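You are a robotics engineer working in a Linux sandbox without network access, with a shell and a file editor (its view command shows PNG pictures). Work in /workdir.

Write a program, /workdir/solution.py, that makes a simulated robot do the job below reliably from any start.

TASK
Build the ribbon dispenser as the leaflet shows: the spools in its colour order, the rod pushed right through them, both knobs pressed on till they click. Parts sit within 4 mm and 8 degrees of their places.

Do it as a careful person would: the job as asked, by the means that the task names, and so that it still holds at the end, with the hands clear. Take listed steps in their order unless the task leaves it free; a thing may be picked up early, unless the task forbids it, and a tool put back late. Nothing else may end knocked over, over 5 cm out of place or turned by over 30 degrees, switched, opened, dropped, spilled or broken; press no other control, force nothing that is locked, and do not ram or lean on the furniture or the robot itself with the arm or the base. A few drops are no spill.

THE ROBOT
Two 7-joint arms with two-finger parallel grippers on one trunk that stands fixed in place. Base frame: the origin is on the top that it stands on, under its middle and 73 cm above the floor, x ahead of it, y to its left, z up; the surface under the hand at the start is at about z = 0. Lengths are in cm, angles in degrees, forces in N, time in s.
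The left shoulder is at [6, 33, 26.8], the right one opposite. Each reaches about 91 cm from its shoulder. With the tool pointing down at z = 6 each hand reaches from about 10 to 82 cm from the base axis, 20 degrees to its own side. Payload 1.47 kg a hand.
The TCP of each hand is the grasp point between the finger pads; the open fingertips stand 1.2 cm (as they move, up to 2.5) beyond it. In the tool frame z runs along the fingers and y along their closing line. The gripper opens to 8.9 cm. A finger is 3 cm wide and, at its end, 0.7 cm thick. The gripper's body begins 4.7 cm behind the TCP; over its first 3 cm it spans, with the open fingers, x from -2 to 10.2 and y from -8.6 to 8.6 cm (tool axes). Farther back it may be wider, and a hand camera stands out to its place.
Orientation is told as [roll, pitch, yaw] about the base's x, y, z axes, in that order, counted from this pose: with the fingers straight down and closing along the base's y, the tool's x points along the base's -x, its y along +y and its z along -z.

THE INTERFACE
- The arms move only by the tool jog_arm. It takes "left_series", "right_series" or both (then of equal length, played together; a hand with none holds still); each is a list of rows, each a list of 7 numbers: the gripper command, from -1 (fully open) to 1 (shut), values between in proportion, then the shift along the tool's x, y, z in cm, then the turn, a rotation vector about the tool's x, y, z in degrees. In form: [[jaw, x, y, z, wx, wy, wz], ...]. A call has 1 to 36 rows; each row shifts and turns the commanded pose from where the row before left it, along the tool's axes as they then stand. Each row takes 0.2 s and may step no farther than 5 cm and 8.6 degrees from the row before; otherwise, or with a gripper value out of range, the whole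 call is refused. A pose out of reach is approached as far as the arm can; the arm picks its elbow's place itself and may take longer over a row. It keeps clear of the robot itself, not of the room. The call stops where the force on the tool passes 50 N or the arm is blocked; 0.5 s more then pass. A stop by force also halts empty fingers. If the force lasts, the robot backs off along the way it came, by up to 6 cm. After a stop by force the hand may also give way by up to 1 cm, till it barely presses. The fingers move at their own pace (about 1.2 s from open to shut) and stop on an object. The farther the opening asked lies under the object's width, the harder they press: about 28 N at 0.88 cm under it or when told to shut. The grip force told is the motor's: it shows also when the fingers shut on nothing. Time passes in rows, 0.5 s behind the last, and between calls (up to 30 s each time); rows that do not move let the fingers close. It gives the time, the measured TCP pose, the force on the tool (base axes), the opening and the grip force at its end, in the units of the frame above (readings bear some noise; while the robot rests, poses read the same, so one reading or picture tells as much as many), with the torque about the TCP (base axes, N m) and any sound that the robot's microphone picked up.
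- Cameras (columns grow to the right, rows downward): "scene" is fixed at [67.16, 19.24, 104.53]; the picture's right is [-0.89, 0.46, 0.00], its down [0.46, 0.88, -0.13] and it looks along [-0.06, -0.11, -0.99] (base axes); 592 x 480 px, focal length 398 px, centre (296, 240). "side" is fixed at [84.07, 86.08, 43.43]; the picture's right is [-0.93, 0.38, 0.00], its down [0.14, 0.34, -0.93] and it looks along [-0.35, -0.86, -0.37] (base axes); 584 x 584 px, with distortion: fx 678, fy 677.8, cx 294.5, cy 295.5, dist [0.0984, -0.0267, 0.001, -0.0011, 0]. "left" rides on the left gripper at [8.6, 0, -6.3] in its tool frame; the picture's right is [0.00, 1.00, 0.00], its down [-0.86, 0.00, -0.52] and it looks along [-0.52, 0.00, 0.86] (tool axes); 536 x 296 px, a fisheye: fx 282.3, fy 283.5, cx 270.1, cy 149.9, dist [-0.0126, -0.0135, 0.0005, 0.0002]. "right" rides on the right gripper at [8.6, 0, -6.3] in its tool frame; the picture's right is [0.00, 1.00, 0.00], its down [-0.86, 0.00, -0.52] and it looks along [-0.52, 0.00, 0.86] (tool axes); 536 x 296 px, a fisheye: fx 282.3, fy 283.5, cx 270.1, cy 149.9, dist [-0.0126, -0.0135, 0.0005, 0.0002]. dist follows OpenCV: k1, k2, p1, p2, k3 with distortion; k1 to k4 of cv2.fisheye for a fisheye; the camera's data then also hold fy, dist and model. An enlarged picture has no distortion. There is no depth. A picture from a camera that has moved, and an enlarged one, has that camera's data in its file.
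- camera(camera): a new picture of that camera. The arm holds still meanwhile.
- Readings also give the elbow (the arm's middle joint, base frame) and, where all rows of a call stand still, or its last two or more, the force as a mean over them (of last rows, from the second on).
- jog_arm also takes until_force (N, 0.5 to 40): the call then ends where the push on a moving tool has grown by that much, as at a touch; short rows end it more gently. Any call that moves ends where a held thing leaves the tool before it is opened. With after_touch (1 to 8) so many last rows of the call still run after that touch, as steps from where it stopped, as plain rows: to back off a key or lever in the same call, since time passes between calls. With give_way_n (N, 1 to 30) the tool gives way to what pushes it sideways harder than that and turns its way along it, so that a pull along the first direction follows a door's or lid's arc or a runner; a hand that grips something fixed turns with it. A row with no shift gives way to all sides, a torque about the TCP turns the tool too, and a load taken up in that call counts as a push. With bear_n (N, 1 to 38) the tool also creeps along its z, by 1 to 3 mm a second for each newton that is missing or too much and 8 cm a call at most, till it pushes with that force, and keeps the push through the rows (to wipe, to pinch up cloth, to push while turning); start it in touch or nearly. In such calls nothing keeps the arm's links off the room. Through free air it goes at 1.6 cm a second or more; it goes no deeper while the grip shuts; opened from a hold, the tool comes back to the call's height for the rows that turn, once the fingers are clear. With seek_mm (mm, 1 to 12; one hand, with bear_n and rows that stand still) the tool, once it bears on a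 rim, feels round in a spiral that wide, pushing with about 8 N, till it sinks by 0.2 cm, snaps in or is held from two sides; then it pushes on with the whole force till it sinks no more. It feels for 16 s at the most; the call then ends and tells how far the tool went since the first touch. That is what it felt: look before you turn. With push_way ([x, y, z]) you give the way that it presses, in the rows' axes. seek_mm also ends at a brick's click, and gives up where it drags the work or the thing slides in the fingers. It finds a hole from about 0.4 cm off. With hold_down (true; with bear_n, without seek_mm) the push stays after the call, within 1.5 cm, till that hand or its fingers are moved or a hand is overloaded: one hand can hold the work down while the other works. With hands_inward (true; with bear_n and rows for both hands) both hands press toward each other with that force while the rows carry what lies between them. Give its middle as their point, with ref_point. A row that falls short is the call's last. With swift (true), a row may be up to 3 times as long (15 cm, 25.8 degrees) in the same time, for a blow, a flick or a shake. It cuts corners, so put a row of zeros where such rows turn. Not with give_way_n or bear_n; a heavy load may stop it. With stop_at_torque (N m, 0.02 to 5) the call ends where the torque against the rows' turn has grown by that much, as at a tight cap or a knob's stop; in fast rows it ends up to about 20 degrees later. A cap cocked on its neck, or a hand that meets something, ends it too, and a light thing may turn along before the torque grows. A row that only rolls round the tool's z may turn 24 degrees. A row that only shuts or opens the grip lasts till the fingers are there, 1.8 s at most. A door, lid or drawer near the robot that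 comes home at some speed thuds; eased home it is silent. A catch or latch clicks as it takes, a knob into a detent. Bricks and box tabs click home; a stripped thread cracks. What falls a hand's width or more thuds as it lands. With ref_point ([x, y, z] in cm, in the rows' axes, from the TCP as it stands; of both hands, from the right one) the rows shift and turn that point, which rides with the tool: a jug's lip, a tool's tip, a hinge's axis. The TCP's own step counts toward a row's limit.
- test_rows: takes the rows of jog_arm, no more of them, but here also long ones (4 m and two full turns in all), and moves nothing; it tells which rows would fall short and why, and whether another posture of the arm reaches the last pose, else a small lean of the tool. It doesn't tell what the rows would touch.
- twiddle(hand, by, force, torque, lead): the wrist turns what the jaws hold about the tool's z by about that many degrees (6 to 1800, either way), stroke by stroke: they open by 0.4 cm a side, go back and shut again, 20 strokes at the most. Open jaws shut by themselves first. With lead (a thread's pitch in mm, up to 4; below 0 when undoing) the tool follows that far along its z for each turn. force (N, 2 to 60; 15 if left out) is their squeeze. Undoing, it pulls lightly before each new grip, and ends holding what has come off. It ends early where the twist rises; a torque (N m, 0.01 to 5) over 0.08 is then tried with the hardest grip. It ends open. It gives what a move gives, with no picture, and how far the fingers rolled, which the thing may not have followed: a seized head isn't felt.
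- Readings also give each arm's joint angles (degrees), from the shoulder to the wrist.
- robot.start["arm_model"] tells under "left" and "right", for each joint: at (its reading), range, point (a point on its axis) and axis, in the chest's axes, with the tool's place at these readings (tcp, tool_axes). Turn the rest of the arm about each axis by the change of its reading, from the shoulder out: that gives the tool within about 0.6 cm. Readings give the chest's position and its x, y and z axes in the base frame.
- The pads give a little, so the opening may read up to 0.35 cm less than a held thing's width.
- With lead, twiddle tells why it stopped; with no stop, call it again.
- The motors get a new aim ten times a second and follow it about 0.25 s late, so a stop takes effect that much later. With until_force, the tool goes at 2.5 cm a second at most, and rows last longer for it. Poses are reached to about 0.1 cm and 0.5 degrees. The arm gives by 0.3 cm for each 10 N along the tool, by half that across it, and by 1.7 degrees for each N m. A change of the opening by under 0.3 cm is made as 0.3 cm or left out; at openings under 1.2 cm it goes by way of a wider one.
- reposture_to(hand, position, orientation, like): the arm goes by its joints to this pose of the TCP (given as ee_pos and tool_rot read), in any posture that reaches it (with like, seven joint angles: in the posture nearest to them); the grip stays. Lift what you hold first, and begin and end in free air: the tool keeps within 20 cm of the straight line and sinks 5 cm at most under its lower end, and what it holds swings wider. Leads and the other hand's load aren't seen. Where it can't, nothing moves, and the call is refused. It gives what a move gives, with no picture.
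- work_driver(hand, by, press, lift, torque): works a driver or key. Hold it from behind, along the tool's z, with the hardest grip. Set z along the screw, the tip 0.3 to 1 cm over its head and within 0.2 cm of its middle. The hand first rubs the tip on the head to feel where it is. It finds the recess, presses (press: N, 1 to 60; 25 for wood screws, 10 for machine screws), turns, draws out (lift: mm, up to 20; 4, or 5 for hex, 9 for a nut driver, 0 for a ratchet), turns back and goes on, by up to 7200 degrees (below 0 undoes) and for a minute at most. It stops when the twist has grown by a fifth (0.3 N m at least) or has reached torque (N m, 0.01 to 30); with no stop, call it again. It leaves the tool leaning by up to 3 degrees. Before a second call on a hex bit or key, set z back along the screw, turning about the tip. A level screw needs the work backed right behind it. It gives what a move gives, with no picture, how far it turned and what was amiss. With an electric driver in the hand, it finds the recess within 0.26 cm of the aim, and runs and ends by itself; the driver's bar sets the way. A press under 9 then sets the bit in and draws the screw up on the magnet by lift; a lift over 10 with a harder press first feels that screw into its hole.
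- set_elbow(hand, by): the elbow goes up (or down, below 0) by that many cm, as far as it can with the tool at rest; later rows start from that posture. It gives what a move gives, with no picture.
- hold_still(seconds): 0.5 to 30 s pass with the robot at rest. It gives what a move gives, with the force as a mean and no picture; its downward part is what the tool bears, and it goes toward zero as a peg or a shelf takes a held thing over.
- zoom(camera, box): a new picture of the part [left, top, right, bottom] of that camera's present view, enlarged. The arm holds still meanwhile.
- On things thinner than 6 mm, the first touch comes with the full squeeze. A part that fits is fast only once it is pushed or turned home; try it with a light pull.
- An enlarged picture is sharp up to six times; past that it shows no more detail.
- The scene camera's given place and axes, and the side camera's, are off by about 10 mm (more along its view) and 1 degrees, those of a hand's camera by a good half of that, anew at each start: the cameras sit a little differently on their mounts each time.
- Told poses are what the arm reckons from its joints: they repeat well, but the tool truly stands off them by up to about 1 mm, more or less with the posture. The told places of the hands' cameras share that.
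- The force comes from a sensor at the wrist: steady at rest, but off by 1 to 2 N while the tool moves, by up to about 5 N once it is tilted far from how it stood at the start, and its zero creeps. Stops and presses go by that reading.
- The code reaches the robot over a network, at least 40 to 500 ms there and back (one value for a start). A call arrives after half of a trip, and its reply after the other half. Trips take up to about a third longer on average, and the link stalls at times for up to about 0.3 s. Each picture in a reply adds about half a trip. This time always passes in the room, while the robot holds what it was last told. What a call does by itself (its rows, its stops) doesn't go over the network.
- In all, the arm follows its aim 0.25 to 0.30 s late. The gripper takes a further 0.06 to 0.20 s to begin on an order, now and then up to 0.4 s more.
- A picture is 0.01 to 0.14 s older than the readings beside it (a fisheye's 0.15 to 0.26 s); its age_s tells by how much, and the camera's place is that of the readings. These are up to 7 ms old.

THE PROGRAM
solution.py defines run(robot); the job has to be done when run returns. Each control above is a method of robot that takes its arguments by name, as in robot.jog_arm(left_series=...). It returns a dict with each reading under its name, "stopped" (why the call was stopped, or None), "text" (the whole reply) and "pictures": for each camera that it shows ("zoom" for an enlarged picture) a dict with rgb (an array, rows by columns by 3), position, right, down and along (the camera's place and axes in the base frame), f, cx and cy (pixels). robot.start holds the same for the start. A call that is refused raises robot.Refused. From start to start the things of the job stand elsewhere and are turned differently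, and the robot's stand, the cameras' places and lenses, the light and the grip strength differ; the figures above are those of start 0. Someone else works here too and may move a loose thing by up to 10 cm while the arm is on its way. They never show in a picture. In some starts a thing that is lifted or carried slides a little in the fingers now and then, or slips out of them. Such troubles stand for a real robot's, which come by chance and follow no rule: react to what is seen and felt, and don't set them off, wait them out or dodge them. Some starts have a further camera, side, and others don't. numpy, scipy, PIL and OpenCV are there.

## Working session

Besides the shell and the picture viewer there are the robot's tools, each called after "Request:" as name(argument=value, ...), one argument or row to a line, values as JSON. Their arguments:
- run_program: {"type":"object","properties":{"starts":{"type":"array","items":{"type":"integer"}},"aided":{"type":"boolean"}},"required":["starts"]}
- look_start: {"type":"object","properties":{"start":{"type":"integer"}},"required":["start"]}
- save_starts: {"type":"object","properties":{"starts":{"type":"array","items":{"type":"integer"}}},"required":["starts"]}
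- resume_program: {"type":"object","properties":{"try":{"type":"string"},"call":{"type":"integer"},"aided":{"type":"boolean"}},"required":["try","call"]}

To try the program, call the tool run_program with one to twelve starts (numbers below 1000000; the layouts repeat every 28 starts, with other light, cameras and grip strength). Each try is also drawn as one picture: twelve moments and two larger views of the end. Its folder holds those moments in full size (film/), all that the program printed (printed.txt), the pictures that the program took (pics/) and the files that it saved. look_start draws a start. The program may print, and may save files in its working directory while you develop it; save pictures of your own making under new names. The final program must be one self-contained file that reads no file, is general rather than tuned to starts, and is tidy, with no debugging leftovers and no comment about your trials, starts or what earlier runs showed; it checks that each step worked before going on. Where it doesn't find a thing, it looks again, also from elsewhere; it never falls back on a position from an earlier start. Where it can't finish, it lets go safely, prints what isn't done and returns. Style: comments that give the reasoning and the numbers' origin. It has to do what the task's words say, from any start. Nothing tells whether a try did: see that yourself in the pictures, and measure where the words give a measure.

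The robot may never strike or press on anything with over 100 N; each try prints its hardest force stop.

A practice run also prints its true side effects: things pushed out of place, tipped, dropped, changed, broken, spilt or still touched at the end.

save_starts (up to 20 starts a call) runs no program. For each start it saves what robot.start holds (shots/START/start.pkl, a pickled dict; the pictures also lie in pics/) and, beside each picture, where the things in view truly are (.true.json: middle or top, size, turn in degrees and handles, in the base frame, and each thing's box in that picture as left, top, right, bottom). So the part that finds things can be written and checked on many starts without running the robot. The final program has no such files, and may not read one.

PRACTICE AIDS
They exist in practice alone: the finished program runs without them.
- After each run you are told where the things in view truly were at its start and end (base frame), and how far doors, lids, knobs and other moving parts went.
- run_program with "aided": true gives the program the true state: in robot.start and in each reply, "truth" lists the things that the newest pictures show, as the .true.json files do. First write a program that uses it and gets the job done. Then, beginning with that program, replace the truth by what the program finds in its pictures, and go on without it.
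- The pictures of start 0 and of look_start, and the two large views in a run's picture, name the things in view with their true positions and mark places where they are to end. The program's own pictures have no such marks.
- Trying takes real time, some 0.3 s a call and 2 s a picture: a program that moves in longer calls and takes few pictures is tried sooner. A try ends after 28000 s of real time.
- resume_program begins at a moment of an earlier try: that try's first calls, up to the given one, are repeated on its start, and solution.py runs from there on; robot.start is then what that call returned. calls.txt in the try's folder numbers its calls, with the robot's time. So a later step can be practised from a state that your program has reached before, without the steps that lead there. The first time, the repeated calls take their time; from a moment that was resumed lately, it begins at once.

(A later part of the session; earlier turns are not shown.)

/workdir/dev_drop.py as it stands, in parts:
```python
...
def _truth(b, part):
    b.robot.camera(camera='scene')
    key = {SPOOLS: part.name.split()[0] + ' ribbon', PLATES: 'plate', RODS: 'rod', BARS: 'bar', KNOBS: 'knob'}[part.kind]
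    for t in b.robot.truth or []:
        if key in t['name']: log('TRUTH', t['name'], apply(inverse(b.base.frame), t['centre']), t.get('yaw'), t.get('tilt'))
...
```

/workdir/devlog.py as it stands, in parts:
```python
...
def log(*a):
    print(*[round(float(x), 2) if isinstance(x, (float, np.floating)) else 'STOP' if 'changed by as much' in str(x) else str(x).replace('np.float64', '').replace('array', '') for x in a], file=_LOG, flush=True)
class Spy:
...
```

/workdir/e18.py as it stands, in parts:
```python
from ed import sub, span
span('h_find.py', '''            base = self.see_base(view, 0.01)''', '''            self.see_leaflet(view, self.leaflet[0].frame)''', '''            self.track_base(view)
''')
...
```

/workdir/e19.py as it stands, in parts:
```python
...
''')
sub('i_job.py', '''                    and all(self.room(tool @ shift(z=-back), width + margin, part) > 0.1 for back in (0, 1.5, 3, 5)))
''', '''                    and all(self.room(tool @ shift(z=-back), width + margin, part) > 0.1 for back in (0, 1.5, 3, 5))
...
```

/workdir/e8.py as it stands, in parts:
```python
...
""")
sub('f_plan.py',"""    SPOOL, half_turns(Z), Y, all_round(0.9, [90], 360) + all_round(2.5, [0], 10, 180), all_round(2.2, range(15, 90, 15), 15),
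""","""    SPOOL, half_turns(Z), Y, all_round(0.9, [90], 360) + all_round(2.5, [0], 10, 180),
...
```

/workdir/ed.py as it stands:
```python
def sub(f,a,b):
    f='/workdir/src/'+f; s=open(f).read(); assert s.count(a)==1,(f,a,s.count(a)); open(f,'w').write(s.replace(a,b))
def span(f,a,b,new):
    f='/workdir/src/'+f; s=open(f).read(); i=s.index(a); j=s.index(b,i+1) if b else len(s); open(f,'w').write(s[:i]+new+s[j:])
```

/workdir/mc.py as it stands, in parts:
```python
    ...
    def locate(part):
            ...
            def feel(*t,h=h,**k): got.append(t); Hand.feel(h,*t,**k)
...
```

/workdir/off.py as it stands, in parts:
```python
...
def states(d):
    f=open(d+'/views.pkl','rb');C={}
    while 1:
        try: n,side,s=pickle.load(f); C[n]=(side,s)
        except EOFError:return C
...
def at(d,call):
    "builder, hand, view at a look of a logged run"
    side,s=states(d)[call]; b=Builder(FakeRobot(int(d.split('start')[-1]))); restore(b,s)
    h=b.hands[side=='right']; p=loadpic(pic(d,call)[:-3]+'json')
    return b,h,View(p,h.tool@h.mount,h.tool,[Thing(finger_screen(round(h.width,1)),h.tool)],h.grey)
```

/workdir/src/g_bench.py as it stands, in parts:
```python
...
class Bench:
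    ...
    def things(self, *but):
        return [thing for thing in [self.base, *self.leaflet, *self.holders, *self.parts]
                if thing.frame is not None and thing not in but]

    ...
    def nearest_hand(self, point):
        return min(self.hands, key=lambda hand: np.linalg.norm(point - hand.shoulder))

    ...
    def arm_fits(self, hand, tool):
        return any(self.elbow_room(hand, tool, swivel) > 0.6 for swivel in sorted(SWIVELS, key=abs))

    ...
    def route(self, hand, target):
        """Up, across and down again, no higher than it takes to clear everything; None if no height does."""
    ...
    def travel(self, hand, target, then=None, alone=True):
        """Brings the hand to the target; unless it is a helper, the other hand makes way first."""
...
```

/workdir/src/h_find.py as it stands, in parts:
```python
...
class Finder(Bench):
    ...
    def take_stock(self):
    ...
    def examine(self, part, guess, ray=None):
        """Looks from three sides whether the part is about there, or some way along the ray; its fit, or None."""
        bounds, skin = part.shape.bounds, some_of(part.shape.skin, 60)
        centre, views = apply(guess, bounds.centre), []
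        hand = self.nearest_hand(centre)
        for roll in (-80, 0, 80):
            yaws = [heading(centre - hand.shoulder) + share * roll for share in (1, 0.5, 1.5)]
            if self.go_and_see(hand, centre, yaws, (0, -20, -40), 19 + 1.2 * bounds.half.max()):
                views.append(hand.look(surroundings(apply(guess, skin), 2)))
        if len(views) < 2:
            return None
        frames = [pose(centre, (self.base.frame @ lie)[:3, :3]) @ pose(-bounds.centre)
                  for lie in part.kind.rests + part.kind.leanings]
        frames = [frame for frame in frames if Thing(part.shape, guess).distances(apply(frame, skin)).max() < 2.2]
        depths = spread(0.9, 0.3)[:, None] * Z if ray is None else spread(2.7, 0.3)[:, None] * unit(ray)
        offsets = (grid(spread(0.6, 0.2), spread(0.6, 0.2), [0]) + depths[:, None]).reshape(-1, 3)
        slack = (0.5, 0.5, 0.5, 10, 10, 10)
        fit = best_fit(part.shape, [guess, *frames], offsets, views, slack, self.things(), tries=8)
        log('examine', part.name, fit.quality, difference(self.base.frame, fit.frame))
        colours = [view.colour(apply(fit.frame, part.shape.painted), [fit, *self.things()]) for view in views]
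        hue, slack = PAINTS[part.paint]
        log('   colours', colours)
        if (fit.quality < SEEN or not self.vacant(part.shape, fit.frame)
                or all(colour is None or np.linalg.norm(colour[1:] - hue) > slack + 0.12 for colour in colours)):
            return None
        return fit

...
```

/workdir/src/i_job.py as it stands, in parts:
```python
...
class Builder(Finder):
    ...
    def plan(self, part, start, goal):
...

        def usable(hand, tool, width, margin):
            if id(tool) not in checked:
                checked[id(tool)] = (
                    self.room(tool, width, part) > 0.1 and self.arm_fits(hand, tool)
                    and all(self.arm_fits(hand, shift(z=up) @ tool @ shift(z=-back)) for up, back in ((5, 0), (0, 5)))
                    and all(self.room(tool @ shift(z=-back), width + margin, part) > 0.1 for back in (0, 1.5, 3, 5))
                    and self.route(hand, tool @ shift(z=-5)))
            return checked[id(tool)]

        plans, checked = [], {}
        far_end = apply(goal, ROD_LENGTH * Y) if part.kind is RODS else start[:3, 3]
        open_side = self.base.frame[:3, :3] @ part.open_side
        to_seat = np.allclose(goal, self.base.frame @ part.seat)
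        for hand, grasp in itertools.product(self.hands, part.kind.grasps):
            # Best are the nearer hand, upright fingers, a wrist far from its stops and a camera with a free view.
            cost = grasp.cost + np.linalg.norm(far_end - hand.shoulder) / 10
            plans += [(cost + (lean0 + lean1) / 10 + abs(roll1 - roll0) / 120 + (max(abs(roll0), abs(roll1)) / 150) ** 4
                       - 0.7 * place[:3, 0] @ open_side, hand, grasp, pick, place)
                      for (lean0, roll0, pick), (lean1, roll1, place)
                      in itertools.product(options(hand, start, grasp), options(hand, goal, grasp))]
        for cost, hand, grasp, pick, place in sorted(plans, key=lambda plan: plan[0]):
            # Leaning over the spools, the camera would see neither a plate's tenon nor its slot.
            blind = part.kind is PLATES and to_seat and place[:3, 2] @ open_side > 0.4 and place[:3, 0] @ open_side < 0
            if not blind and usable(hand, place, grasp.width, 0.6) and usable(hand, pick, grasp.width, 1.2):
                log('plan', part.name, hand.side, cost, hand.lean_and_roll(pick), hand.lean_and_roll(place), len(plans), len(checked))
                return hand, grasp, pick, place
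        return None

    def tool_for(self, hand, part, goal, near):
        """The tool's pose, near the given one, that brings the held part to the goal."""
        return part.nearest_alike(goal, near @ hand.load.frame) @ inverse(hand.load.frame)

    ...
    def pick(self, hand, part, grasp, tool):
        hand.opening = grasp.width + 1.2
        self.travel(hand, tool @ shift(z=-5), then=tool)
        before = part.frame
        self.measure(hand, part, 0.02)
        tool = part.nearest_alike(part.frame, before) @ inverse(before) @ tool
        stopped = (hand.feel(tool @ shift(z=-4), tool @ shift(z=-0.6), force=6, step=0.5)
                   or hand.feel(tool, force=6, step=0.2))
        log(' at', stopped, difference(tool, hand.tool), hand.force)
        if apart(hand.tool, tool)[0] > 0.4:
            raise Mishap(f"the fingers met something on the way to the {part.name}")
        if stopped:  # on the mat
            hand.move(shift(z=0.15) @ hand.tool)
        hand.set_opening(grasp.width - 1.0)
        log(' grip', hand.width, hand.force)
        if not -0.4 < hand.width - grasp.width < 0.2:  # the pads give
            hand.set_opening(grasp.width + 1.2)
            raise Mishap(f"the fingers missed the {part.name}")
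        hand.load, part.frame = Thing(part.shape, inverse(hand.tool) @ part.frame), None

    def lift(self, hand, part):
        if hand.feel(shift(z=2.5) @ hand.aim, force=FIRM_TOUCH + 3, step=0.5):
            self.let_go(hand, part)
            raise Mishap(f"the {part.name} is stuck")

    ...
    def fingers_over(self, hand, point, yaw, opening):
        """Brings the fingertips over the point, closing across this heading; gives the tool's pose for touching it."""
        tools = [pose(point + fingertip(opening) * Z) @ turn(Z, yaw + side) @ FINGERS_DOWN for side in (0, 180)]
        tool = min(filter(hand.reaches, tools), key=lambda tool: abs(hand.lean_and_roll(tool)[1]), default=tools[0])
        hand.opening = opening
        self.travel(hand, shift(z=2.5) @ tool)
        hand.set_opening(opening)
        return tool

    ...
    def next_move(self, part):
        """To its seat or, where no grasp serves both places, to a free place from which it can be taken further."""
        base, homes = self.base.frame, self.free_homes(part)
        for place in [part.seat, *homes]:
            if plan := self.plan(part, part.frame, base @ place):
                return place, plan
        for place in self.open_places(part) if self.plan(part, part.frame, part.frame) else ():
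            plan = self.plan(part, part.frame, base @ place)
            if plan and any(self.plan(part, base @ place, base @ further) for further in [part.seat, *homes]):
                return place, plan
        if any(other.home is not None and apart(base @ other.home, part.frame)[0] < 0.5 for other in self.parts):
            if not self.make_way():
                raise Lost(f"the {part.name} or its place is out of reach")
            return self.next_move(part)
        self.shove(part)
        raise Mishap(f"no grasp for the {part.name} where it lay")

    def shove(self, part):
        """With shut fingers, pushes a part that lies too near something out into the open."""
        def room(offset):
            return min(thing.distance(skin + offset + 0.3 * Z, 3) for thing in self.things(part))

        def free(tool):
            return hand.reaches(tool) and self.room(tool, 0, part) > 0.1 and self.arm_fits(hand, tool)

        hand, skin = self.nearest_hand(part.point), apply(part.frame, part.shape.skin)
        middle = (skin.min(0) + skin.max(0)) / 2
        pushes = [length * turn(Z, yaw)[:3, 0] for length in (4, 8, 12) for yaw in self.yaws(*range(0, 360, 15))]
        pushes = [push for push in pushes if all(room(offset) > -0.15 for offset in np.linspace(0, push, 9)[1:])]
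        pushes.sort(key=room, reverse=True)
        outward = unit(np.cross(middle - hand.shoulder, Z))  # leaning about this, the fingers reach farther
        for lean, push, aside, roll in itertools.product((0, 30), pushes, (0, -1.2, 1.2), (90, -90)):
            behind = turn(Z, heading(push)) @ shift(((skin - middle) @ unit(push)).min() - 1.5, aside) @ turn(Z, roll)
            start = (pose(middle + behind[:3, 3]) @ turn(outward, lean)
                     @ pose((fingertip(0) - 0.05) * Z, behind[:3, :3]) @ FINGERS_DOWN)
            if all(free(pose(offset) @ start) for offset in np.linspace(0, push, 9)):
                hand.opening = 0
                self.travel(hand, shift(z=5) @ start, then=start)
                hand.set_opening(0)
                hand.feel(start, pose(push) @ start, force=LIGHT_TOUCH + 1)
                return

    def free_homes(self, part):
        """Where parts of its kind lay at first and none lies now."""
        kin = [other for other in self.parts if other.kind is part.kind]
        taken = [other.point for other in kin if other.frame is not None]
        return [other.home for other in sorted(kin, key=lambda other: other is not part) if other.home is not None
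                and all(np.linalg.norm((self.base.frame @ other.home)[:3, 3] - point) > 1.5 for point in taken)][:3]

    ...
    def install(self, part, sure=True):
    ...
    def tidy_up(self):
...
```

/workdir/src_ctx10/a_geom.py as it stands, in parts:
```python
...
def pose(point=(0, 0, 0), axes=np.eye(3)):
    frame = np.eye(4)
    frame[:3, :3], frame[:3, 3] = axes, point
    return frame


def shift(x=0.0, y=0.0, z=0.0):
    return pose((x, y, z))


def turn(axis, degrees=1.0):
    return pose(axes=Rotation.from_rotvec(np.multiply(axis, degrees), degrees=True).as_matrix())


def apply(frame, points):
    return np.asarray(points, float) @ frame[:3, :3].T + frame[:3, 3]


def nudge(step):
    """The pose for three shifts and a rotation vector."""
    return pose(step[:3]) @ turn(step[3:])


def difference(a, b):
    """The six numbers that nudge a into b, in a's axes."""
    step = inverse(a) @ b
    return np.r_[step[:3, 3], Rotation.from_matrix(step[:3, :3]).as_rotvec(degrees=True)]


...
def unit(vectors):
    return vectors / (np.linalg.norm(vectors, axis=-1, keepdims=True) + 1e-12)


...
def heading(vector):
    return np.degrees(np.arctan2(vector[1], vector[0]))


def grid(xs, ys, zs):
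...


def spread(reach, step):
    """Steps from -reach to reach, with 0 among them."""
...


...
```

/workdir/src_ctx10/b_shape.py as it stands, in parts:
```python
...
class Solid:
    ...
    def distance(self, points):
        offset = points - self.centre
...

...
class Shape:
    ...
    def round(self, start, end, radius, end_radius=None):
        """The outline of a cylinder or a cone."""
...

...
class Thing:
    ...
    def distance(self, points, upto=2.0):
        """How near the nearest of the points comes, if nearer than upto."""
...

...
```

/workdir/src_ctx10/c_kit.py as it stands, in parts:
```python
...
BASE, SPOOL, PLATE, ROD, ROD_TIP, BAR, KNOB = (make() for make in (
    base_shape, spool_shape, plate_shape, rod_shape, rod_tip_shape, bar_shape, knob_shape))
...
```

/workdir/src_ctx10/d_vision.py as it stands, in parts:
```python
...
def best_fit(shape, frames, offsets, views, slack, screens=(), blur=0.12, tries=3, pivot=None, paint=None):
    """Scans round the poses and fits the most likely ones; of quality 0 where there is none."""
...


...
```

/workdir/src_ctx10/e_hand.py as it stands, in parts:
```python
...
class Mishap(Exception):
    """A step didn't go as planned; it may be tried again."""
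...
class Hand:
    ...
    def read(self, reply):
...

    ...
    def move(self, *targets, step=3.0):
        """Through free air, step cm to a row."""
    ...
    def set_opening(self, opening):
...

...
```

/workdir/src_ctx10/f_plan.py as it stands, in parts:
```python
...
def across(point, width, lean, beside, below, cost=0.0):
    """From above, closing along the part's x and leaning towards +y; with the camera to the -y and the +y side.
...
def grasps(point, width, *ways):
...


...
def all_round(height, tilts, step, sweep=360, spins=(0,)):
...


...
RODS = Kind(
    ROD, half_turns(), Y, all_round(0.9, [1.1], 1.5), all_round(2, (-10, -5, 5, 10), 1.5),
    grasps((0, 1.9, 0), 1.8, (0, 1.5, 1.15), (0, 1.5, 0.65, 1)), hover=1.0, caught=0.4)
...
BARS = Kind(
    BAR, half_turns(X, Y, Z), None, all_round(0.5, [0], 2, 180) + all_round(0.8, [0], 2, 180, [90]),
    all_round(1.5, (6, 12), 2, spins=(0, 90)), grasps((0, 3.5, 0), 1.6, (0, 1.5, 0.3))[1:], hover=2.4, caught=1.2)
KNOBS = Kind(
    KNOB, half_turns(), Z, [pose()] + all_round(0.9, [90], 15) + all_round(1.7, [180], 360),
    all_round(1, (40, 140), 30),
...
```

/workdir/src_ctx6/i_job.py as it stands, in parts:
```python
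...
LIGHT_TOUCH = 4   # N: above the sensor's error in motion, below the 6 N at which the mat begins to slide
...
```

```bash
cd /workdir && sort -t' ' -k1 a.txt | awk '{t=$NF; sub("s","",t); if (t+0>25) print}' | cut -c1-200; cat > e20.py <<'E'
from ed import sub, span
sub('i_job.py', '''        base, homes = self.base.frame, self.free_homes(part)
        for place in [part.seat, *homes]:''', '''        if part.kind is BARS and abs(part.frame[2, 0]) > 0.9:
            self.tip_over(part)
            raise Mishap(f"the {part.name} lay on its narrow side")
        base, homes = self.base.frame, self.free_homes(part)
        for place in [part.seat, *homes]:''')
sub('i_job.py', '''    def shove(self, part):''', '''    def tip_over(self, bar):
        """No grasp turns the bar about its length; so it is rolled on to its broad side under the fingertips."""
        hand, skin = self.nearest_hand(bar.point), apply(bar.frame, BAR.skin) + 0.3 * Z
        way = max((side * unit(bar.frame[:3, 2] * (1, 1, 0)) for side in (-2, 2)),
                  key=lambda way: min(thing.distance(skin + way) for thing in self.things(bar)))
        tool = self.fingers_over(hand, bar.point + 0.8 * Z, heading(bar.frame[:3, 1]), opening=0)
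        hand.feel(shift(z=-0.5) @ tool, force=LIGHT_TOUCH - 1, step=0.15)
        log(' on bar', hand.tool[2, 3] - tool[2, 3], hand.force)
        hand.move(pose(way) @ hand.tool, step=0.3)

    def shove(self, part):''')
E
python3 e20.py
cat > dev_bar.py <<'E'
def run(robot):
    robot = Spy(robot); b = Builder(robot)
    seed = int(robot.start['pictures']['scene']['rgb'].sum() % 100000); b.rng = np.random.default_rng(seed)
    b.take_stock(); bar = b.parts[13]
    for k in range(5):
        seat, (hand, grasp, tool, place) = b.next_move(bar)
        b.pick(hand, bar, grasp, tool); b.lift(hand, bar)
        x = b.rng.uniform(9, 17); goal = hand.base @ shift(x, 0, 3.2) @ turn(Y, -b.rng.uniform(50, 60))
        t = b.tool_for(hand, bar, goal, hand.tool)
        while b.room(t, 4) < 0.3: t = shift(z=0.3) @ t
        b.travel(hand, t); hand.set_opening(4); hand.load = None; robot.hold_still(seconds=2)
        hand.move(shift(z=4) @ hand.tool @ shift(z=-4)); b.locate(bar); _truth(b, bar)
        log('LANDED', difference(b.base.frame, bar.frame), bar.frame[2, :3], robot.n)
        if abs(bar.frame[2, 0]) > 0.5: break
    try: b.install(bar)
    except Lost as e: log('LOST', e); print('LOST', e)
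    log('RESULT', bar.name, bar.done, robot.n, robot.t); _truth(b, bar)
    for part in b.parts[14:] if bar.done else []:
        b.to_drop = part
        try: b.install(part)
        except Lost as e: log('LOST', e); print('LOST', e)
        log('RESULT', part.name, part.done, robot.n, robot.t); _truth(b, part)
    b.tidy_up()
E
./build.sh devlog.py dev_drop.py dev_bar.py
```

```text
11 purple spool [  5.4 -36.1  -1.3] [-0. 90.  0.] ok r24/24 r24/24 r58/31 !the purple spool isn't r58/31 35s
17 yellow spool [  2.1 -17.9  -1.3] [-0. 90.  0.] ok r0/0 r0/0 r58/31 !the yellow spool isn't r57/31 36s
23 yellow spool [  9.3 -17.6  -1.3] [-0. 90.  0.] ok r0/0 r0/0 r58/31 !the yellow spool isn't r57/31 33s
31 green spool [ 8.9  7.7 -1.3] [-0. 90.  0.] ok l48/41 !the green spool isn't  r0/0 30s
39 white spool [10.  -6.6 -1.2] [-0. 90.  0.] ok r0/0 r0/0 r58/31 !the white spool isn't  r57/31 41s
4 white spool [ 8.8 -5.6  0.3] [140.   0.   0.] ok shove3 !no grasp for the white shove3 !no grasp for the white r15/0 77s
55 purple spool [ 10.  -25.7  -1.3] [-0. 90.  0.] ok r0/0 r0/0 r58/31 !the purple spool isn't r57/31 33s
```

Request:
run_program(
  starts=[2,4,6,9,26,3],
  aided=true,
)

```text
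start 2: the program crashed; ended at 223 s after 120 calls; force stops 0; side effects: none; picture: runs/042_start2/film.png
truly, at the start (base frame, cm): dispenser end plate middle [44.0, -32.0, 4.7], turned 90.0 degrees; dispenser end plate middle [44.0, -26.0, 4.7], turned 90.0 degrees; red ribbon spool middle [57.2, -24.8, 4.0], turned 90.0 degrees; orange ribbon spool middle [57.3, 25.0, 4.0], turned 90.0 degrees; yellow ribbon spool middle [57.2, -33.2, 4.0], turned 90.0 degrees; green ribbon spool middle [57.3, 16.6, 4.0], turned 90.0 degrees; teal ribbon spool middle [57.2, -20.6, 4.0], turned 90.0 degrees; blue ribbon spool middle [57.3, 33.4, 4.0], turned 90.0 degrees; purple ribbon spool middle [57.2, -37.4, 4.0], turned 90.0 degrees; pink ribbon spool middle [57.3, 29.2, 4.0], turned 90.0 degrees; white ribbon spool middle [57.2, -29.0, 4.0], turned 90.0 degrees; black ribbon spool middle [57.3, 20.8, 4.0], turned 90.0 degrees; dispenser rod middle [53.9, -2.1, 3.1], turned 90.0 degrees; ribbon guide bar middle [60.0, -2.0, 1.6], turned 90.0 degrees; push-on knob middle [48.0, 20.0, 2.0], turned 90.0 degrees; push-on knob middle [48.0, 27.0, 2.0], turned 90.0 degrees
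truly, at the end (base frame, cm): dispenser end plate middle [44.0, -32.0, 4.7], turned 90.0 degrees; dispenser end plate middle [44.0, -26.0, 4.7], turned 90.0 degrees; red ribbon spool middle [57.2, -24.8, 4.0], turned 90.0 degrees; orange ribbon spool middle [57.3, 25.0, 4.0], turned 90.0 degrees; yellow ribbon spool middle [57.2, -33.2, 4.0], turned 90.0 degrees; green ribbon spool middle [57.3, 16.6, 4.0], turned 90.0 degrees; teal ribbon spool middle [57.2, -20.6, 4.0], turned 90.0 degrees; blue ribbon spool middle [57.3, 33.4, 4.0], turned 90.0 degrees; purple ribbon spool middle [57.2, -37.4, 4.0], turned 90.0 degrees; pink ribbon spool middle [57.3, 29.2, 4.0], turned 90.0 degrees; white ribbon spool middle [57.2, -29.0, 4.0], turned 90.0 degrees; black ribbon spool middle [57.3, 20.8, 4.0], turned 90.0 degrees; dispenser rod middle [53.9, -2.1, 3.1], turned 90.0 degrees; ribbon guide bar middle [55.5, -1.9, 3.3], turned 101.0 degrees; push-on knob middle [48.0, 20.0, 2.0], turned 90.0 degrees; push-on knob middle [48.0, 27.0, 2.0], turned 90.0 degrees
Traceback (most recent call last):
  File "solution.py", line 2332, in run
    seat, (hand, grasp, tool, place) = b.next_move(bar)
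                                       ~~~~~~~~~~~^^^^^
  File "solution.py", line 2049, in next_move
    raise Mishap(f"no grasp for the {part.name} where it lay")
<run_path>.Mishap: no grasp for the guide bar where it lay

start 4: the program ran to its end; ended at 2773 s after 1632 calls; force stops 0; side effects: none; picture: runs/042_start4/film.png
truly, at the start (base frame, cm): dispenser end plate middle [44.0, -32.0, 4.7], turned 90.0 degrees; dispenser end plate middle [44.0, -26.0, 4.7], turned 90.0 degrees; red ribbon spool middle [57.2, -24.8, 4.0], turned 90.0 degrees; orange ribbon spool middle [57.3, 25.0, 4.0], turned 90.0 degrees; yellow ribbon spool middle [57.2, -33.2, 4.0], turned 90.0 degrees; green ribbon spool middle [57.3, 16.6, 4.0], turned 90.0 degrees; teal ribbon spool middle [57.2, -20.6, 4.0], turned 90.0 degrees; blue ribbon spool middle [57.3, 33.4, 4.0], turned 90.0 degrees; purple ribbon spool middle [57.2, -37.4, 4.0], turned 90.0 degrees; pink ribbon spool middle [57.3, 29.2, 4.0], turned 90.0 degrees; white ribbon spool middle [57.2, -29.0, 4.0], turned 90.0 degrees; black ribbon spool middle [57.3, 20.8, 4.0], turned 90.0 degrees; dispenser rod middle [53.9, -2.1, 3.1], turned 90.0 degrees; ribbon guide bar middle [60.0, -2.0, 1.6], turned 90.0 degrees; push-on knob middle [48.0, 20.0, 2.0], turned 90.0 degrees; push-on knob middle [48.0, 27.0, 2.0], turned 90.0 degrees
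truly, at the end (base frame, cm): dispenser end plate middle [44.0, -32.0, 4.7], turned 90.0 degrees; dispenser end plate middle [44.0, -26.0, 4.7], turned 90.0 degrees; red ribbon spool middle [57.2, -24.8, 4.0], turned 90.0 degrees; orange ribbon spool middle [57.3, 25.0, 4.0], turned 90.0 degrees; yellow ribbon spool middle [57.2, -33.2, 4.0], turned 90.0 degrees; green ribbon spool middle [57.3, 16.6, 4.0], turned 90.0 degrees; teal ribbon spool middle [57.2, -20.6, 4.0], turned 90.0 degrees; blue ribbon spool middle [57.3, 33.4, 4.0], turned 90.0 degrees; purple ribbon spool middle [57.2, -37.4, 4.0], turned 90.0 degrees; pink ribbon spool middle [57.3, 29.2, 4.0], turned 90.0 degrees; white ribbon spool middle [57.2, -29.0, 4.0], turned 90.0 degrees; black ribbon spool middle [57.3, 20.8, 4.0], turned 90.0 degrees; dispenser rod middle [53.9, -2.1, 3.1], turned 90.0 degrees; ribbon guide bar middle [46.3, -2.1, 4.1], turned 90.0 degrees; push-on knob middle [46.3, -12.5, 5.5], turned 64.0 degrees; push-on knob middle [46.3, 8.5, 5.5], turned 60.0 degrees
guide bar: the guide bar lay on its narrow side
first knob: staged
second knob: staged
second knob: no grasp for the second knob where it lay

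start 6: the program ran to its end; ended at 517 s after 355 calls; force stops 0; side effects: none; picture: runs/042_start6/film.png
truly, at the start (base frame, cm): dispenser end plate middle [44.0, -32.0, 4.7], turned 90.0 degrees; dispenser end plate middle [44.0, -26.0, 4.7], turned 90.0 degrees; red ribbon spool middle [57.2, -24.8, 4.0], turned 90.0 degrees; orange ribbon spool middle [57.3, 25.0, 4.0], turned 90.0 degrees; yellow ribbon spool middle [57.2, -33.2, 4.0], turned 90.0 degrees; green ribbon spool middle [57.3, 16.6, 4.0], turned 90.0 degrees; teal ribbon spool middle [57.2, -20.6, 4.0], turned 90.0 degrees; blue ribbon spool middle [57.3, 33.4, 4.0], turned 90.0 degrees; purple ribbon spool middle [57.2, -37.4, 4.0], turned 90.0 degrees; pink ribbon spool middle [57.3, 29.2, 4.0], turned 90.0 degrees; white ribbon spool middle [57.2, -29.0, 4.0], turned 90.0 degrees; black ribbon spool middle [57.3, 20.8, 4.0], turned 90.0 degrees; dispenser rod middle [53.9, -2.1, 3.1], turned 90.0 degrees; ribbon guide bar middle [60.0, -2.0, 1.6], turned 90.0 degrees; push-on knob middle [48.0, 20.0, 2.0], turned 90.0 degrees; push-on knob middle [48.0, 27.0, 2.0], turned 90.0 degrees
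truly, at the end (base frame, cm): dispenser end plate middle [44.0, -32.0, 4.7], turned 90.0 degrees; dispenser end plate middle [44.0, -26.0, 4.7], turned 90.0 degrees; red ribbon spool middle [57.2, -24.8, 4.0], turned 90.0 degrees; orange ribbon spool middle [57.3, 25.0, 4.0], turned 90.0 degrees; yellow ribbon spool middle [57.2, -33.2, 4.0], turned 90.0 degrees; green ribbon spool middle [57.3, 16.6, 4.0], turned 90.0 degrees; teal ribbon spool middle [57.2, -20.6, 4.0], turned 90.0 degrees; blue ribbon spool middle [57.3, 33.4, 4.0], turned 90.0 degrees; purple ribbon spool middle [57.2, -37.4, 4.0], turned 90.0 degrees; pink ribbon spool middle [57.3, 29.2, 4.0], turned 90.0 degrees; white ribbon spool middle [57.2, -29.0, 4.0], turned 90.0 degrees; black ribbon spool middle [57.3, 20.8, 4.0], turned 90.0 degrees; dispenser rod middle [54.0, -2.1, 3.1], turned 90.0 degrees; ribbon guide bar middle [50.4, -1.8, 1.9], turned 90.0 degrees; push-on knob middle [48.0, 20.0, 2.0], turned 90.0 degrees; push-on knob middle [48.0, 27.0, 2.0], turned 90.0 degrees
guide bar: the guide bar lay on its narrow side
guide bar: the guide bar lay on its narrow side
guide bar: the guide bar lay on its narrow side
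guide bar: the guide bar lay on its narrow side
guide bar: the guide bar lay on its narrow side
guide bar: the guide bar lay on its narrow side
guide bar: the guide bar lay on its narrow side
LOST the guide bar can't be put in its place

start 9: the program crashed; ended at 262 s after 162 calls; force stops 0; side effects: none; picture: runs/042_start9/film.png
truly, at the start (base frame, cm): dispenser end plate middle [44.0, -32.0, 4.7], turned 90.0 degrees; dispenser end plate middle [44.0, -26.0, 4.7], turned 90.0 degrees; red ribbon spool middle [57.2, -24.8, 4.0], turned 90.0 degrees; orange ribbon spool middle [57.3, 25.0, 4.0], turned 90.0 degrees; yellow ribbon spool middle [57.2, -33.2, 4.0], turned 90.0 degrees; green ribbon spool middle [57.3, 16.6, 4.0], turned 90.0 degrees; teal ribbon spool middle [57.2, -20.6, 4.0], turned 90.0 degrees; blue ribbon spool middle [57.3, 33.4, 4.0], turned 90.0 degrees; purple ribbon spool middle [57.2, -37.4, 4.0], turned 90.0 degrees; pink ribbon spool middle [57.3, 29.2, 4.0], turned 90.0 degrees; white ribbon spool middle [57.2, -29.0, 4.0], turned 90.0 degrees; black ribbon spool middle [57.3, 20.8, 4.0], turned 90.0 degrees; dispenser rod middle [53.9, -2.1, 3.1], turned 90.0 degrees; ribbon guide bar middle [60.0, -2.0, 1.6], turned 90.0 degrees; push-on knob middle [48.0, 20.0, 2.0], turned 90.0 degrees; push-on knob middle [48.0, 27.0, 2.0], turned 90.0 degrees
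truly, at the end (base frame, cm): dispenser end plate middle [44.0, -32.0, 4.7], turned 90.0 degrees; dispenser end plate middle [44.0, -26.0, 4.7], turned 90.0 degrees; red ribbon spool middle [57.2, -24.8, 4.0], turned 90.0 degrees; orange ribbon spool middle [57.3, 25.0, 4.0], turned 90.0 degrees; yellow ribbon spool middle [57.2, -33.2, 4.0], turned 90.0 degrees; green ribbon spool middle [57.3, 16.6, 4.0], turned 90.0 degrees; teal ribbon spool middle [57.2, -20.6, 4.0], turned 90.0 degrees; blue ribbon spool middle [57.3, 33.4, 4.0], turned 90.0 degrees; purple ribbon spool middle [57.2, -37.4, 4.0], turned 90.0 degrees; pink ribbon spool middle [57.3, 29.2, 4.0], turned 90.0 degrees; white ribbon spool middle [57.2, -29.0, 4.0], turned 90.0 degrees; black ribbon spool middle [57.3, 20.8, 4.0], turned 90.0 degrees; dispenser rod middle [54.0, -2.1, 3.1], turned 90.0 degrees; ribbon guide bar middle [50.0, -5.4, 1.6], turned 90.0 degrees; push-on knob middle [48.0, 20.0, 2.0], turned 90.0 degrees; push-on knob middle [48.0, 27.0, 2.0], turned 90.0 degrees
Traceback (most recent call last):
  File "solution.py", line 2332, in run
    seat, (hand, grasp, tool, place) = b.next_move(bar)
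                                       ~~~~~~~~~~~^^^^^
  File "solution.py", line 2049, in next_move
    raise Mishap(f"no grasp for the {part.name} where it lay")
<run_path>.Mishap: no grasp for the guide bar where it lay

start 26: the program crashed; ended at 290 s after 127 calls; force stops 0; side effects: none; picture: runs/042_start26/film.png
truly, at the start (base frame, cm): dispenser end plate middle [75.0, -41.0, 4.7], turned 135.0 degrees; dispenser end plate middle [70.7, -36.7, 4.7], turned 135.0 degrees; red ribbon spool middle [79.2, -26.5, 4.0], turned 135.0 degrees; orange ribbon spool middle [44.0, 8.7, 4.0], turned 135.0 degrees; yellow ribbon spool middle [85.2, -32.5, 4.0], turned 135.0 degrees; green ribbon spool middle [50.0, 2.7, 4.0], turned 135.0 degrees; teal ribbon spool middle [76.3, -23.5, 4.0], turned 135.0 degrees; blue ribbon spool middle [38.1, 14.6, 4.0], turned 135.0 degrees; purple ribbon spool middle [88.2, -35.4, 4.0], turned 135.0 degrees; pink ribbon spool middle [41.0, 11.7, 4.0], turned 135.0 degrees; white ribbon spool middle [82.2, -29.5, 4.0], turned 135.0 degrees; black ribbon spool middle [47.0, 5.7, 4.0], turned 135.0 degrees; dispenser rod middle [60.8, -12.8, 3.1], turned 135.0 degrees; ribbon guide bar middle [65.1, -8.5, 1.6], turned 135.0 degrees; push-on knob middle [41.0, -1.4, 2.0], turned 135.0 degrees; push-on knob middle [36.1, 3.5, 2.0], turned 135.0 degrees
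truly, at the end (base frame, cm): dispenser end plate middle [75.0, -41.0, 4.7], turned 135.0 degrees; dispenser end plate middle [70.7, -36.7, 4.7], turned 135.0 degrees; red ribbon spool middle [79.2, -26.5, 4.0], turned 135.0 degrees; orange ribbon spool middle [44.0, 8.7, 4.0], turned 135.0 degrees; yellow ribbon spool middle [85.2, -32.5, 4.0], turned 135.0 degrees; green ribbon spool middle [50.0, 2.7, 4.0], turned 135.0 degrees; teal ribbon spool middle [76.3, -23.5, 4.0], turned 135.0 degrees; blue ribbon spool middle [38.1, 14.6, 4.0], turned 135.0 degrees; purple ribbon spool middle [88.2, -35.4, 4.0], turned 135.0 degrees; pink ribbon spool middle [41.0, 11.6, 4.0], turned 135.0 degrees; white ribbon spool middle [82.2, -29.5, 4.0], turned 135.0 degrees; black ribbon spool middle [47.0, 5.7, 4.0], turned 135.0 degrees; dispenser rod middle [60.8, -12.8, 3.1], turned 135.0 degrees; ribbon guide bar middle [61.0, -8.5, 1.6], turned 132.0 degrees; push-on knob middle [41.0, -1.4, 2.0], turned 135.0 degrees; push-on knob middle [36.1, 3.5, 2.0], turned 135.0 degrees
Traceback (most recent call last):
  File "solution.py", line 2332, in run
    seat, (hand, grasp, tool, place) = b.next_move(bar)
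                                       ~~~~~~~~~~~^^^^^
  File "solution.py", line 2049, in next_move
    raise Mishap(f"no grasp for the {part.name} where it lay")
<run_path>.Mishap: no grasp for the guide bar where it lay

start 3: the program crashed; ended at 292 s after 149 calls; force stops 0; side effects: none; picture: runs/042_start3/film.png
truly, at the start (base frame, cm): dispenser end plate middle [75.0, -41.0, 4.7], turned 135.0 degrees; dispenser end plate middle [70.7, -36.7, 4.7], turned 135.0 degrees; red ribbon spool middle [79.2, -26.5, 4.0], turned 135.0 degrees; orange ribbon spool middle [44.0, 8.7, 4.0], turned 135.0 degrees; yellow ribbon spool middle [85.2, -32.5, 4.0], turned 135.0 degrees; green ribbon spool middle [50.0, 2.7, 4.0], turned 135.0 degrees; teal ribbon spool middle [76.3, -23.5, 4.0], turned 135.0 degrees; blue ribbon spool middle [38.1, 14.6, 4.0], turned 135.0 degrees; purple ribbon spool middle [88.2, -35.4, 4.0], turned 135.0 degrees; pink ribbon spool middle [41.0, 11.7, 4.0], turned 135.0 degrees; white ribbon spool middle [82.2, -29.5, 4.0], turned 135.0 degrees; black ribbon spool middle [47.0, 5.7, 4.0], turned 135.0 degrees; dispenser rod middle [60.8, -12.8, 3.1], turned 135.0 degrees; ribbon guide bar middle [65.1, -8.5, 1.6], turned 135.0 degrees; push-on knob middle [41.0, -1.4, 2.0], turned 135.0 degrees; push-on knob middle [36.1, 3.5, 2.0], turned 135.0 degrees
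truly, at the end (base frame, cm): dispenser end plate middle [75.0, -41.0, 4.7], turned 135.0 degrees; dispenser end plate middle [70.7, -36.7, 4.7], turned 135.0 degrees; red ribbon spool middle [79.2, -26.5, 4.0], turned 135.0 degrees; orange ribbon spool middle [44.0, 8.7, 4.0], turned 135.0 degrees; yellow ribbon spool middle [85.2, -32.5, 4.0], turned 135.0 degrees; green ribbon spool middle [50.0, 2.7, 4.0], turned 135.0 degrees; teal ribbon spool middle [76.3, -23.5, 4.0], turned 135.0 degrees; blue ribbon spool middle [38.1, 14.6, 4.0], turned 135.0 degrees; purple ribbon spool middle [88.2, -35.4, 4.0], turned 135.0 degrees; pink ribbon spool middle [41.0, 11.7, 4.0], turned 135.0 degrees; white ribbon spool middle [82.2, -29.5, 4.0], turned 135.0 degrees; black ribbon spool middle [47.0, 5.7, 4.0], turned 135.0 degrees; dispenser rod middle [60.8, -12.8, 3.1], turned 135.0 degrees; ribbon guide bar middle [62.1, -11.7, 3.2], turned 128.0 degrees; push-on knob middle [41.0, -1.4, 2.0], turned 135.0 degrees; push-on knob middle [36.1, 3.5, 2.0], turned 135.0 degrees
Traceback (most recent call last):
  File "solution.py", line 2332, in run
    seat, (hand, grasp, tool, place) = b.next_move(bar)
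                                       ~~~~~~~~~~~^^^^^
  File "solution.py", line 2049, in next_move
    raise Mishap(f"no grasp for the {part.name} where it lay")
<run_path>.Mishap: no grasp for the guide bar where it lay
```

```bash
cd /workdir; for s in 2 9 26 3 6; do echo "--- $s"; grep -E "LANDED|TRUTH|examine|on bar|MISHAP|RESULT" runs/042_start$s/log.txt | cut -c1-150 | head -24; done; echo; grep -E "LANDED|TRUTH|examine|on bar|MISHAP|RESULT|DROP|==" runs/042_start4/log.txt | cut -c1-130 | head -120
```

```text
--- 2
examine guide bar 0.68 [14.33  0.12 -0.36  4.47 11.56 12.33]
TRUTH ribbon guide bar [14.41  0.11  0.02] 101.0 20
LANDED [14.33  0.12 -0.36  4.47 11.56 12.33] [-0.19  0.1   0.98] 120
--- 9
examine guide bar 0.93 [ 8.97 -0.18 -1.81 -0.23  0.03  0.64]
TRUTH ribbon guide bar [ 9.02 -0.08 -1.65] 91.0 180
LANDED [ 8.97 -0.18 -1.81 -0.23  0.03  0.64] [-0. -0.  1.] 158
--- 26
examine guide bar 0.91 [ 15.89  -0.41  -1.78  -4.86   0.58 175.71]
TRUTH ribbon guide bar [15.85 -0.42 -1.71] 131.0 0
LANDED [ 15.89  -0.41  -1.78  -4.86   0.58 175.71] [-0.06  0.    1.  ] 120
--- 3
examine guide bar 0.85 [ 14.52  -0.15  -0.17  16.28   8.69 171.73]
TRUTH ribbon guide bar [14.53 -0.23 -0.12] 128.0 17
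LANDED [ 14.52  -0.15  -0.17  16.28   8.69 171.73] [0.18 0.11 0.98] 145
--- 6
examine guide bar 0.74 [ 9.31  0.16 -1.31 -0.26 90.45  0.24]
TRUTH ribbon guide bar [ 9.27  0.21 -1.49] 90.0 90
LANDED [ 9.31  0.16 -1.31 -0.26 90.45  0.24] [-1.   -0.   -0.01] 158
 on bar -0.11 [ 0.1 -0.5  1. ]
MISHAP the guide bar lay on its narrow side 162
examine guide bar 0.75 [ 9.31  0.16 -1.38 -0.29 90.29  0.23]
 on bar -0.03 [0.1 0.  0.4]
MISHAP the guide bar lay on its narrow side 193
examine guide bar 0.75 [ 9.32  0.21 -1.35 -0.32 90.45  0.28]
 on bar -0.05 [ 0.2 -0.3  0.7]
MISHAP the guide bar lay on its narrow side 224
examine guide bar 0.75 [ 9.31  0.19 -1.38 -0.36 90.32  0.26]
 on bar -0.04 [ 0.  -0.3  0.4]
MISHAP the guide bar lay on its narrow side 255
examine guide bar 0.75 [ 9.31  0.2  -1.37 -0.31 90.29  0.27]
 on bar -0.07 [-0.1 -0.4  1. ]
MISHAP the guide bar lay on its narrow side 287
examine guide bar 0.74 [ 9.28  0.21 -1.41 -0.36 90.35  0.26]
 on bar -0.01 [ 0.2 -0.1  0.5]
MISHAP the guide bar lay on its narrow side 319
examine guide bar 0.75 [ 9.27  0.2  -1.39 -0.32 90.14  0.27]
 on bar -0.05 [ 0.  -0.3  1.2]
MISHAP the guide bar lay on its narrow side 350
RESULT guide bar False 351 509.9

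examine guide bar 0.95 [17.32  0.43 -1.7   0.04 -0.39  3.91]
TRUTH ribbon guide bar [17.27  0.43 -1.73] 94.0 0
LANDED [17.32  0.43 -1.7   0.04 -0.39  3.91] [0.01 0.   1.  ] 158
examine guide bar 0.96 [16.37  0.5  -1.71  0.05 -0.08  3.08]
TRUTH ribbon guide bar [16.37  0.52 -1.73] 93.0 0
LANDED [16.37  0.5  -1.71  0.05 -0.08  3.08] [0. 0. 1.] 205
examine guide bar 0.55 [  13.02    0.06   -0.26   -5.82   -6.86 -173.03]
examine guide bar 0.5 [  13.53    0.7     0.91   -2.35   -7.25 -174.68]
examine guide bar 0.29 [   5.98   -0.6    -0.21  120.39   -0.61 -123.41]
examine guide bar 0.2 [18.5   0.41 -2.5   0.17 12.39 -0.02]
examine guide bar 0.59 [22.39 24.2  -2.85 -1.05 89.61 -0.29]
examine guide bar 0.55 [ 21.91 -26.49  -2.67  -0.51  92.14  -0.26]
examine guide bar 0.56 [22.34 21.7  -3.22 -0.18 88.35 -0.03]
examine guide bar 0.57 [  22.56   26.94   -1.84  120.79   -8.84 -121.89]
examine guide bar 0.58 [22.54 15.79 -1.49  0.65 85.67  3.01]
examine guide bar 0.58 [22.37 18.86 -2.91 -0.2  87.33 -0.05]
examine guide bar 0.43 [  27.15   -2.09    0.1   126.18   -7.18 -121.18]
examine guide bar 0.46 [ 27.26 -48.74  -1.66  -0.24  92.78  -0.21]
examine guide bar 0.58 [  26.57  -35.72   -3.07  117.77  -13.26 -123.06]
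examine guide bar 0.5 [ 26.57 -41.88  -1.84   9.68  99.44   7.75]
examine guide bar 0.61 [22.99 -0.09 -2.91  0.06 80.95  0.07]
examine guide bar 0.62 [  22.88  -23.5    -3.05  120.62   -6.79 -126.82]
examine guide bar 0.6 [  26.48   30.47   -3.5   117.42  -13.28 -123.22]
examine guide bar 0.55 [26.34 25.59 -2.78 -0.18 99.7  -0.13]
examine guide bar 0.52 [ 26.5  -22.86  -3.44   7.43  90.7    7.44]
examine guide bar 0.57 [ 26.66 -30.49  -2.87  10.31  93.64   9.79]
examine guide bar 0.6 [22.92  4.3  -2.99 -0.1  83.01 -0.04]
examine guide bar 0.48 [27.25  1.49 -0.54 -0.08 98.62 -0.1 ]
examine guide bar 0.64 [22.84  0.75 -3.01  0.19 90.77  0.21]
examine guide bar 0.4 [ 6.86 -2.71 -0.46  0.73 90.22  0.36]
examine guide bar 0.37 [13.07 -9.71 -1.19 -3.23 87.32  3.3 ]
examine guide bar 0.32 [   7.56   -1.12    0.75  115.81   -6.99 -120.37]
examine guide bar 0.32 [  12.73   -3.5    -0.2   121.28  -10.89 -117.63]
examine guide bar 0.41 [ 7.36 -1.37 -2.01 -0.06 78.24 -0.03]
examine guide bar 0.34 [  12.8    10.61    0.44 -130.9     4.77  119.67]
examine guide bar 0.37 [  13.21    9.9     1.55  132.01   -8.45 -117.  ]
examine guide bar 0.39 [13.11  5.45  0.72 -0.24  5.49  4.33]
examine guide bar 0.3 [ 7.75  3.96  2.99 13.29 84.05  3.58]
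examine guide bar 0.41 [ 6.98  2.48 -0.68 -0.46 85.22 -0.08]
examine guide bar 0.53 [ 21.04 -87.23  -3.2   -2.2   89.9    1.53]
examine guide bar 0.43 [ 20.84 -89.25  -1.86   2.14  89.27   7.16]
examine guide bar 0.66 [ 27.04 -30.72   0.5   -0.91  95.46  -0.75]
TRUTH ribbon guide bar [13.47  0.12  0.67] 94.0 4
LANDED [ 27.04 -30.72   0.5   -0.91  95.46  -0.75] [-1.   -0.02 -0.1 ] 1322
== guide bar 0 call 1322 t 2263.9
 on bar -0.58 [-0.2  0.1 -0.4]
MISHAP the guide bar lay on its narrow side 1326
== guide bar 1 call 1327 t 2278.6
examine guide bar 0.56 [  27.02  -31.27    0.6  -120.16   -0.46  133.48]
examine guide bar 0.91 [13.53  0.15  0.64  0.11  4.09  4.25]
RESULT guide bar True 1396 2390.7
TRUTH ribbon guide bar [ 5.07 -0.12  0.77] 90.0 0
== first knob 0 call 1397 t 2390.7
DROP first knob [ 6.79 20.1   7.14] call 1412
TRUTH push-on knob [ 6.64 21.99 -1.33] 94.0 0
TRUTH push-on knob [ 6.83 28.99 -1.33] 90.0 0
MISHAP staged 1414
== first knob 1 call 1416 t 2425.6
examine first knob 0.25 [  7.33  19.05   4.9    0.01 119.69 134.43]
examine first knob 0.88 [ 6.69 21.91 -2.16 -0.26  0.1  -0.  ]
RESULT first knob True 1500 2545.9
TRUTH push-on knob [  5.26 -10.49   2.17] 64.0 0
TRUTH push-on knob [ 6.89 29.01 -1.33] 90.0 0
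== second knob 0 call 1501 t 2545.9
DROP second knob [ 5.38 12.05  6.67] call 1514
TRUTH push-on knob [  5.26 -10.49   2.17] 64.0 0
TRUTH push-on knob [ 5.71 17.11 -1.33] 76.0 0
MISHAP staged 1516
== second knob 1 call 1518 t 2578.8
examine second knob 0.18 [  4.9   11.11   5.42   1.75 119.73 132.9 ]
examine second knob 0.92 [ 5.8  17.04 -2.16 -0.16 -0.25  0.  ]
MISHAP no grasp for the second knob where it lay 1559
== second knob 2 call 1560 t 2667.2
examine second knob 0.19 [ 5.22 16.68 -2.61 36.38 14.64 55.84]
examine second knob 0.91 [ 8.64 18.7  -2.16  0.01 -0.1   0.  ]
RESULT second knob True 1629 2766.8
TRUTH push-on knob [  5.22 -10.48   2.17] 64.0 0
TRUTH push-on knob [ 5.19 10.52  2.17] 60.0 0
```

```bash
cd /workdir && cat > e21.py <<'E'
from ed import sub, span
sub('h_find.py', '''        log('examine', part.name''', '''        for _ in range(2 * (part.kind in (RODS, BARS))):  # a long part may settle with its long edges alone matched
            frames = [fit.frame @ turn(Y, spin) for spin in spread(90 * (part.kind is BARS), 7.5)]
            offsets = grid(spread(0.45, 0.15), spread(2, 0.15), spread(0.45, 0.15)) @ fit.frame[:3, :3].T
            fit = max(fit, best_fit(part.shape, frames, offsets, views, slack, self.things(), tries=5),
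                      key=lambda fit: fit.quality)
        log('examine', part.name''')
sub('i_job.py', '''        hand.move(pose(way) @ hand.tool, step=0.3)
''', '''        tool = shift(z=-0.15) @ hand.tool  # for a push of 4 N
        hand.move(tool, pose(way) @ tool, step=0.2)
''')
sub('f_plan.py', '''    all_round(1.5, (6, 12), 2, spins=(0, 90)), grasps((0, 3.5, 0), 1.6, (0, 1.5, 0.3))[1:], hover=2.4, caught=1.2)
''', '''    all_round(1.5, (6, 12), 2, spins=(0, 90)),
    [across((0, y, 0), 1.6, 0, 1.5, 0.3, cost)[1] for y, cost in ((3.5, 0), (6, 4))], hover=2.4, caught=1.2)
''')
span('i_job.py', '''        def usable(hand, tool, width, margin):''', '''        plans, checked = [], {}''', '''        def usable(hand, tool, width):
            if id(tool) not in checked:
                checked[id(tool)] = (
                    self.room(tool, width, part) > 0.1 and self.arm_fits(hand, tool)
                    and all(self.arm_fits(hand, shift(z=up) @ tool @ shift(z=-back)) for up, back in ((5, 0), (0, 5)))
                    and self.way_in(tool, width + 0.6, part) and self.route(hand, tool @ shift(z=-5)))
            return checked[id(tool)]

''')
sub('i_job.py', 'usable(hand, place, grasp.width, 0.6) and usable(hand, pick, grasp.width, 1.2)', 'usable(hand, place, grasp.width) and usable(hand, pick, grasp.width)')
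sub('i_job.py', '''    def tool_for(self''', '''    def way_in(self, tool, opening, part):
        """Whether the fingers, opened that far, get to the part without touching anything else."""
        return all(self.room(tool @ shift(z=-back), opening, part) > 0.1 for back in (0, 1.5, 3, 5))

    def tool_for(self''')
sub('i_job.py', '''        hand.opening = grasp.width + 1.2
''', '''        hand.opening = opening = grasp.width + (1.2 if self.way_in(tool, grasp.width + 1.2, part) else 0.6)
''')
sub('i_job.py', '''            hand.set_opening(grasp.width + 1.2)
''', '''            hand.set_opening(opening)
''')
E
python3 e21.py
cat > t47.py <<'E'
exec(open('off.py').read())
import time
np.set_printoptions(suppress=True, precision=2, linewidth=250)
def ex(d,calls,guess):
    V=[at(d,c) for c in calls]; b=V[0][0]; it=iter([v[2] for v in V])
    b.go_and_see=lambda *a,**k:True
    for h in b.hands: h.look=lambda p=None: next(it)
    b.parts[13].frame=None; t=time.time()
    b.examine(b.parts[13], b.base.frame@nudge(np.array(guess))); print('   ',round(time.time()-t))
for s,n in ((4,8),(2,1),(3,1),(26,1),(6,1)):
    d='runs/042_start%d'%s; S=states(d)
    C=[c for c in sorted(S) if S[c][1]['parts'] and S[c][1]['parts'][13][0] is None and S[c][1]['parts'][13][1] is not None and not any(h['load'] for h in S[c][1]['hands'])]
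    G=[[float(x) for x in l[l.index('[')+1:l.index(']')].split()] for l in open(d+'/log.txt') if l.startswith('examine guide')]
    for k in range(2 if s==4 else 0,n):
        print(s,C[3*k:3*k+3],G[k]); ex(d,C[3*k:3*k+3],G[k])
E
timeout 550 python3 t47.py | grep -v colours
```

```text
4 [239, 244, 248] [13.02, 0.06, -0.26, -5.82, -6.86, -173.03]
examine guide bar 0.9111199845647512 [13.53  0.16  0.64  0.14  4.15  4.27]
    3
4 [253, 257, 261] [13.53, 0.7, 0.91, -2.35, -7.25, -174.68]
examine guide bar 0.8874021979219975 [13.5   0.14  0.64  0.22  4.74  4.19]
    3
4 [266, 270, 274] [5.98, -0.6, -0.21, 120.39, -0.61, -123.41]
examine guide bar 0.6272521533028278 [   6.32    3.13   -1.13   95.2    -5.75 -144.17]
    3
4 [279, 283, 287] [18.5, 0.41, -2.5, 0.17, 12.39, -0.02]
examine guide bar 0.30441818239152973 [18.75  1.3  -2.83 -0.07 99.28 -0.16]
    3
4 [300, 317, 334] [22.39, 24.2, -2.85, -1.05, 89.61, -0.29]
examine guide bar 0.6090213550083602 [22.83 22.81 -1.82  3.74 88.92  3.94]
    3
4 [342, 346, 350] [21.91, -26.49, -2.67, -0.51, 92.14, -0.26]
examine guide bar 0.6807477526040168 [ 22.78 -22.07  -3.15   0.18  97.84   0.14]
    3
2 [109, 113, 119] [14.33, 0.12, -0.36, 4.47, 11.56, 12.33]
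examine guide bar 0.9040090238208167 [14.45  0.14 -0.02  5.72 15.26 12.01]
    3
3 [134, 138, 144] [14.52, -0.15, -0.17, 16.28, 8.69, 171.73]
examine guide bar 0.8561498672524206 [ 14.49  -0.15  -0.16  21.82   8.41 170.96]
    3
26 [110, 114, 119] [15.89, -0.41, -1.78, -4.86, 0.58, 175.71]
examine guide bar 0.9071507490420629 [ 15.89  -0.41  -1.78  -4.6    0.6  175.72]
    3
6 [148, 153, 157] [9.31, 0.16, -1.31, -0.26, 90.45, 0.24]
examine guide bar 0.7383902033815967 [ 9.32  0.16 -1.31 -0.27 90.35  0.24]
    3
```

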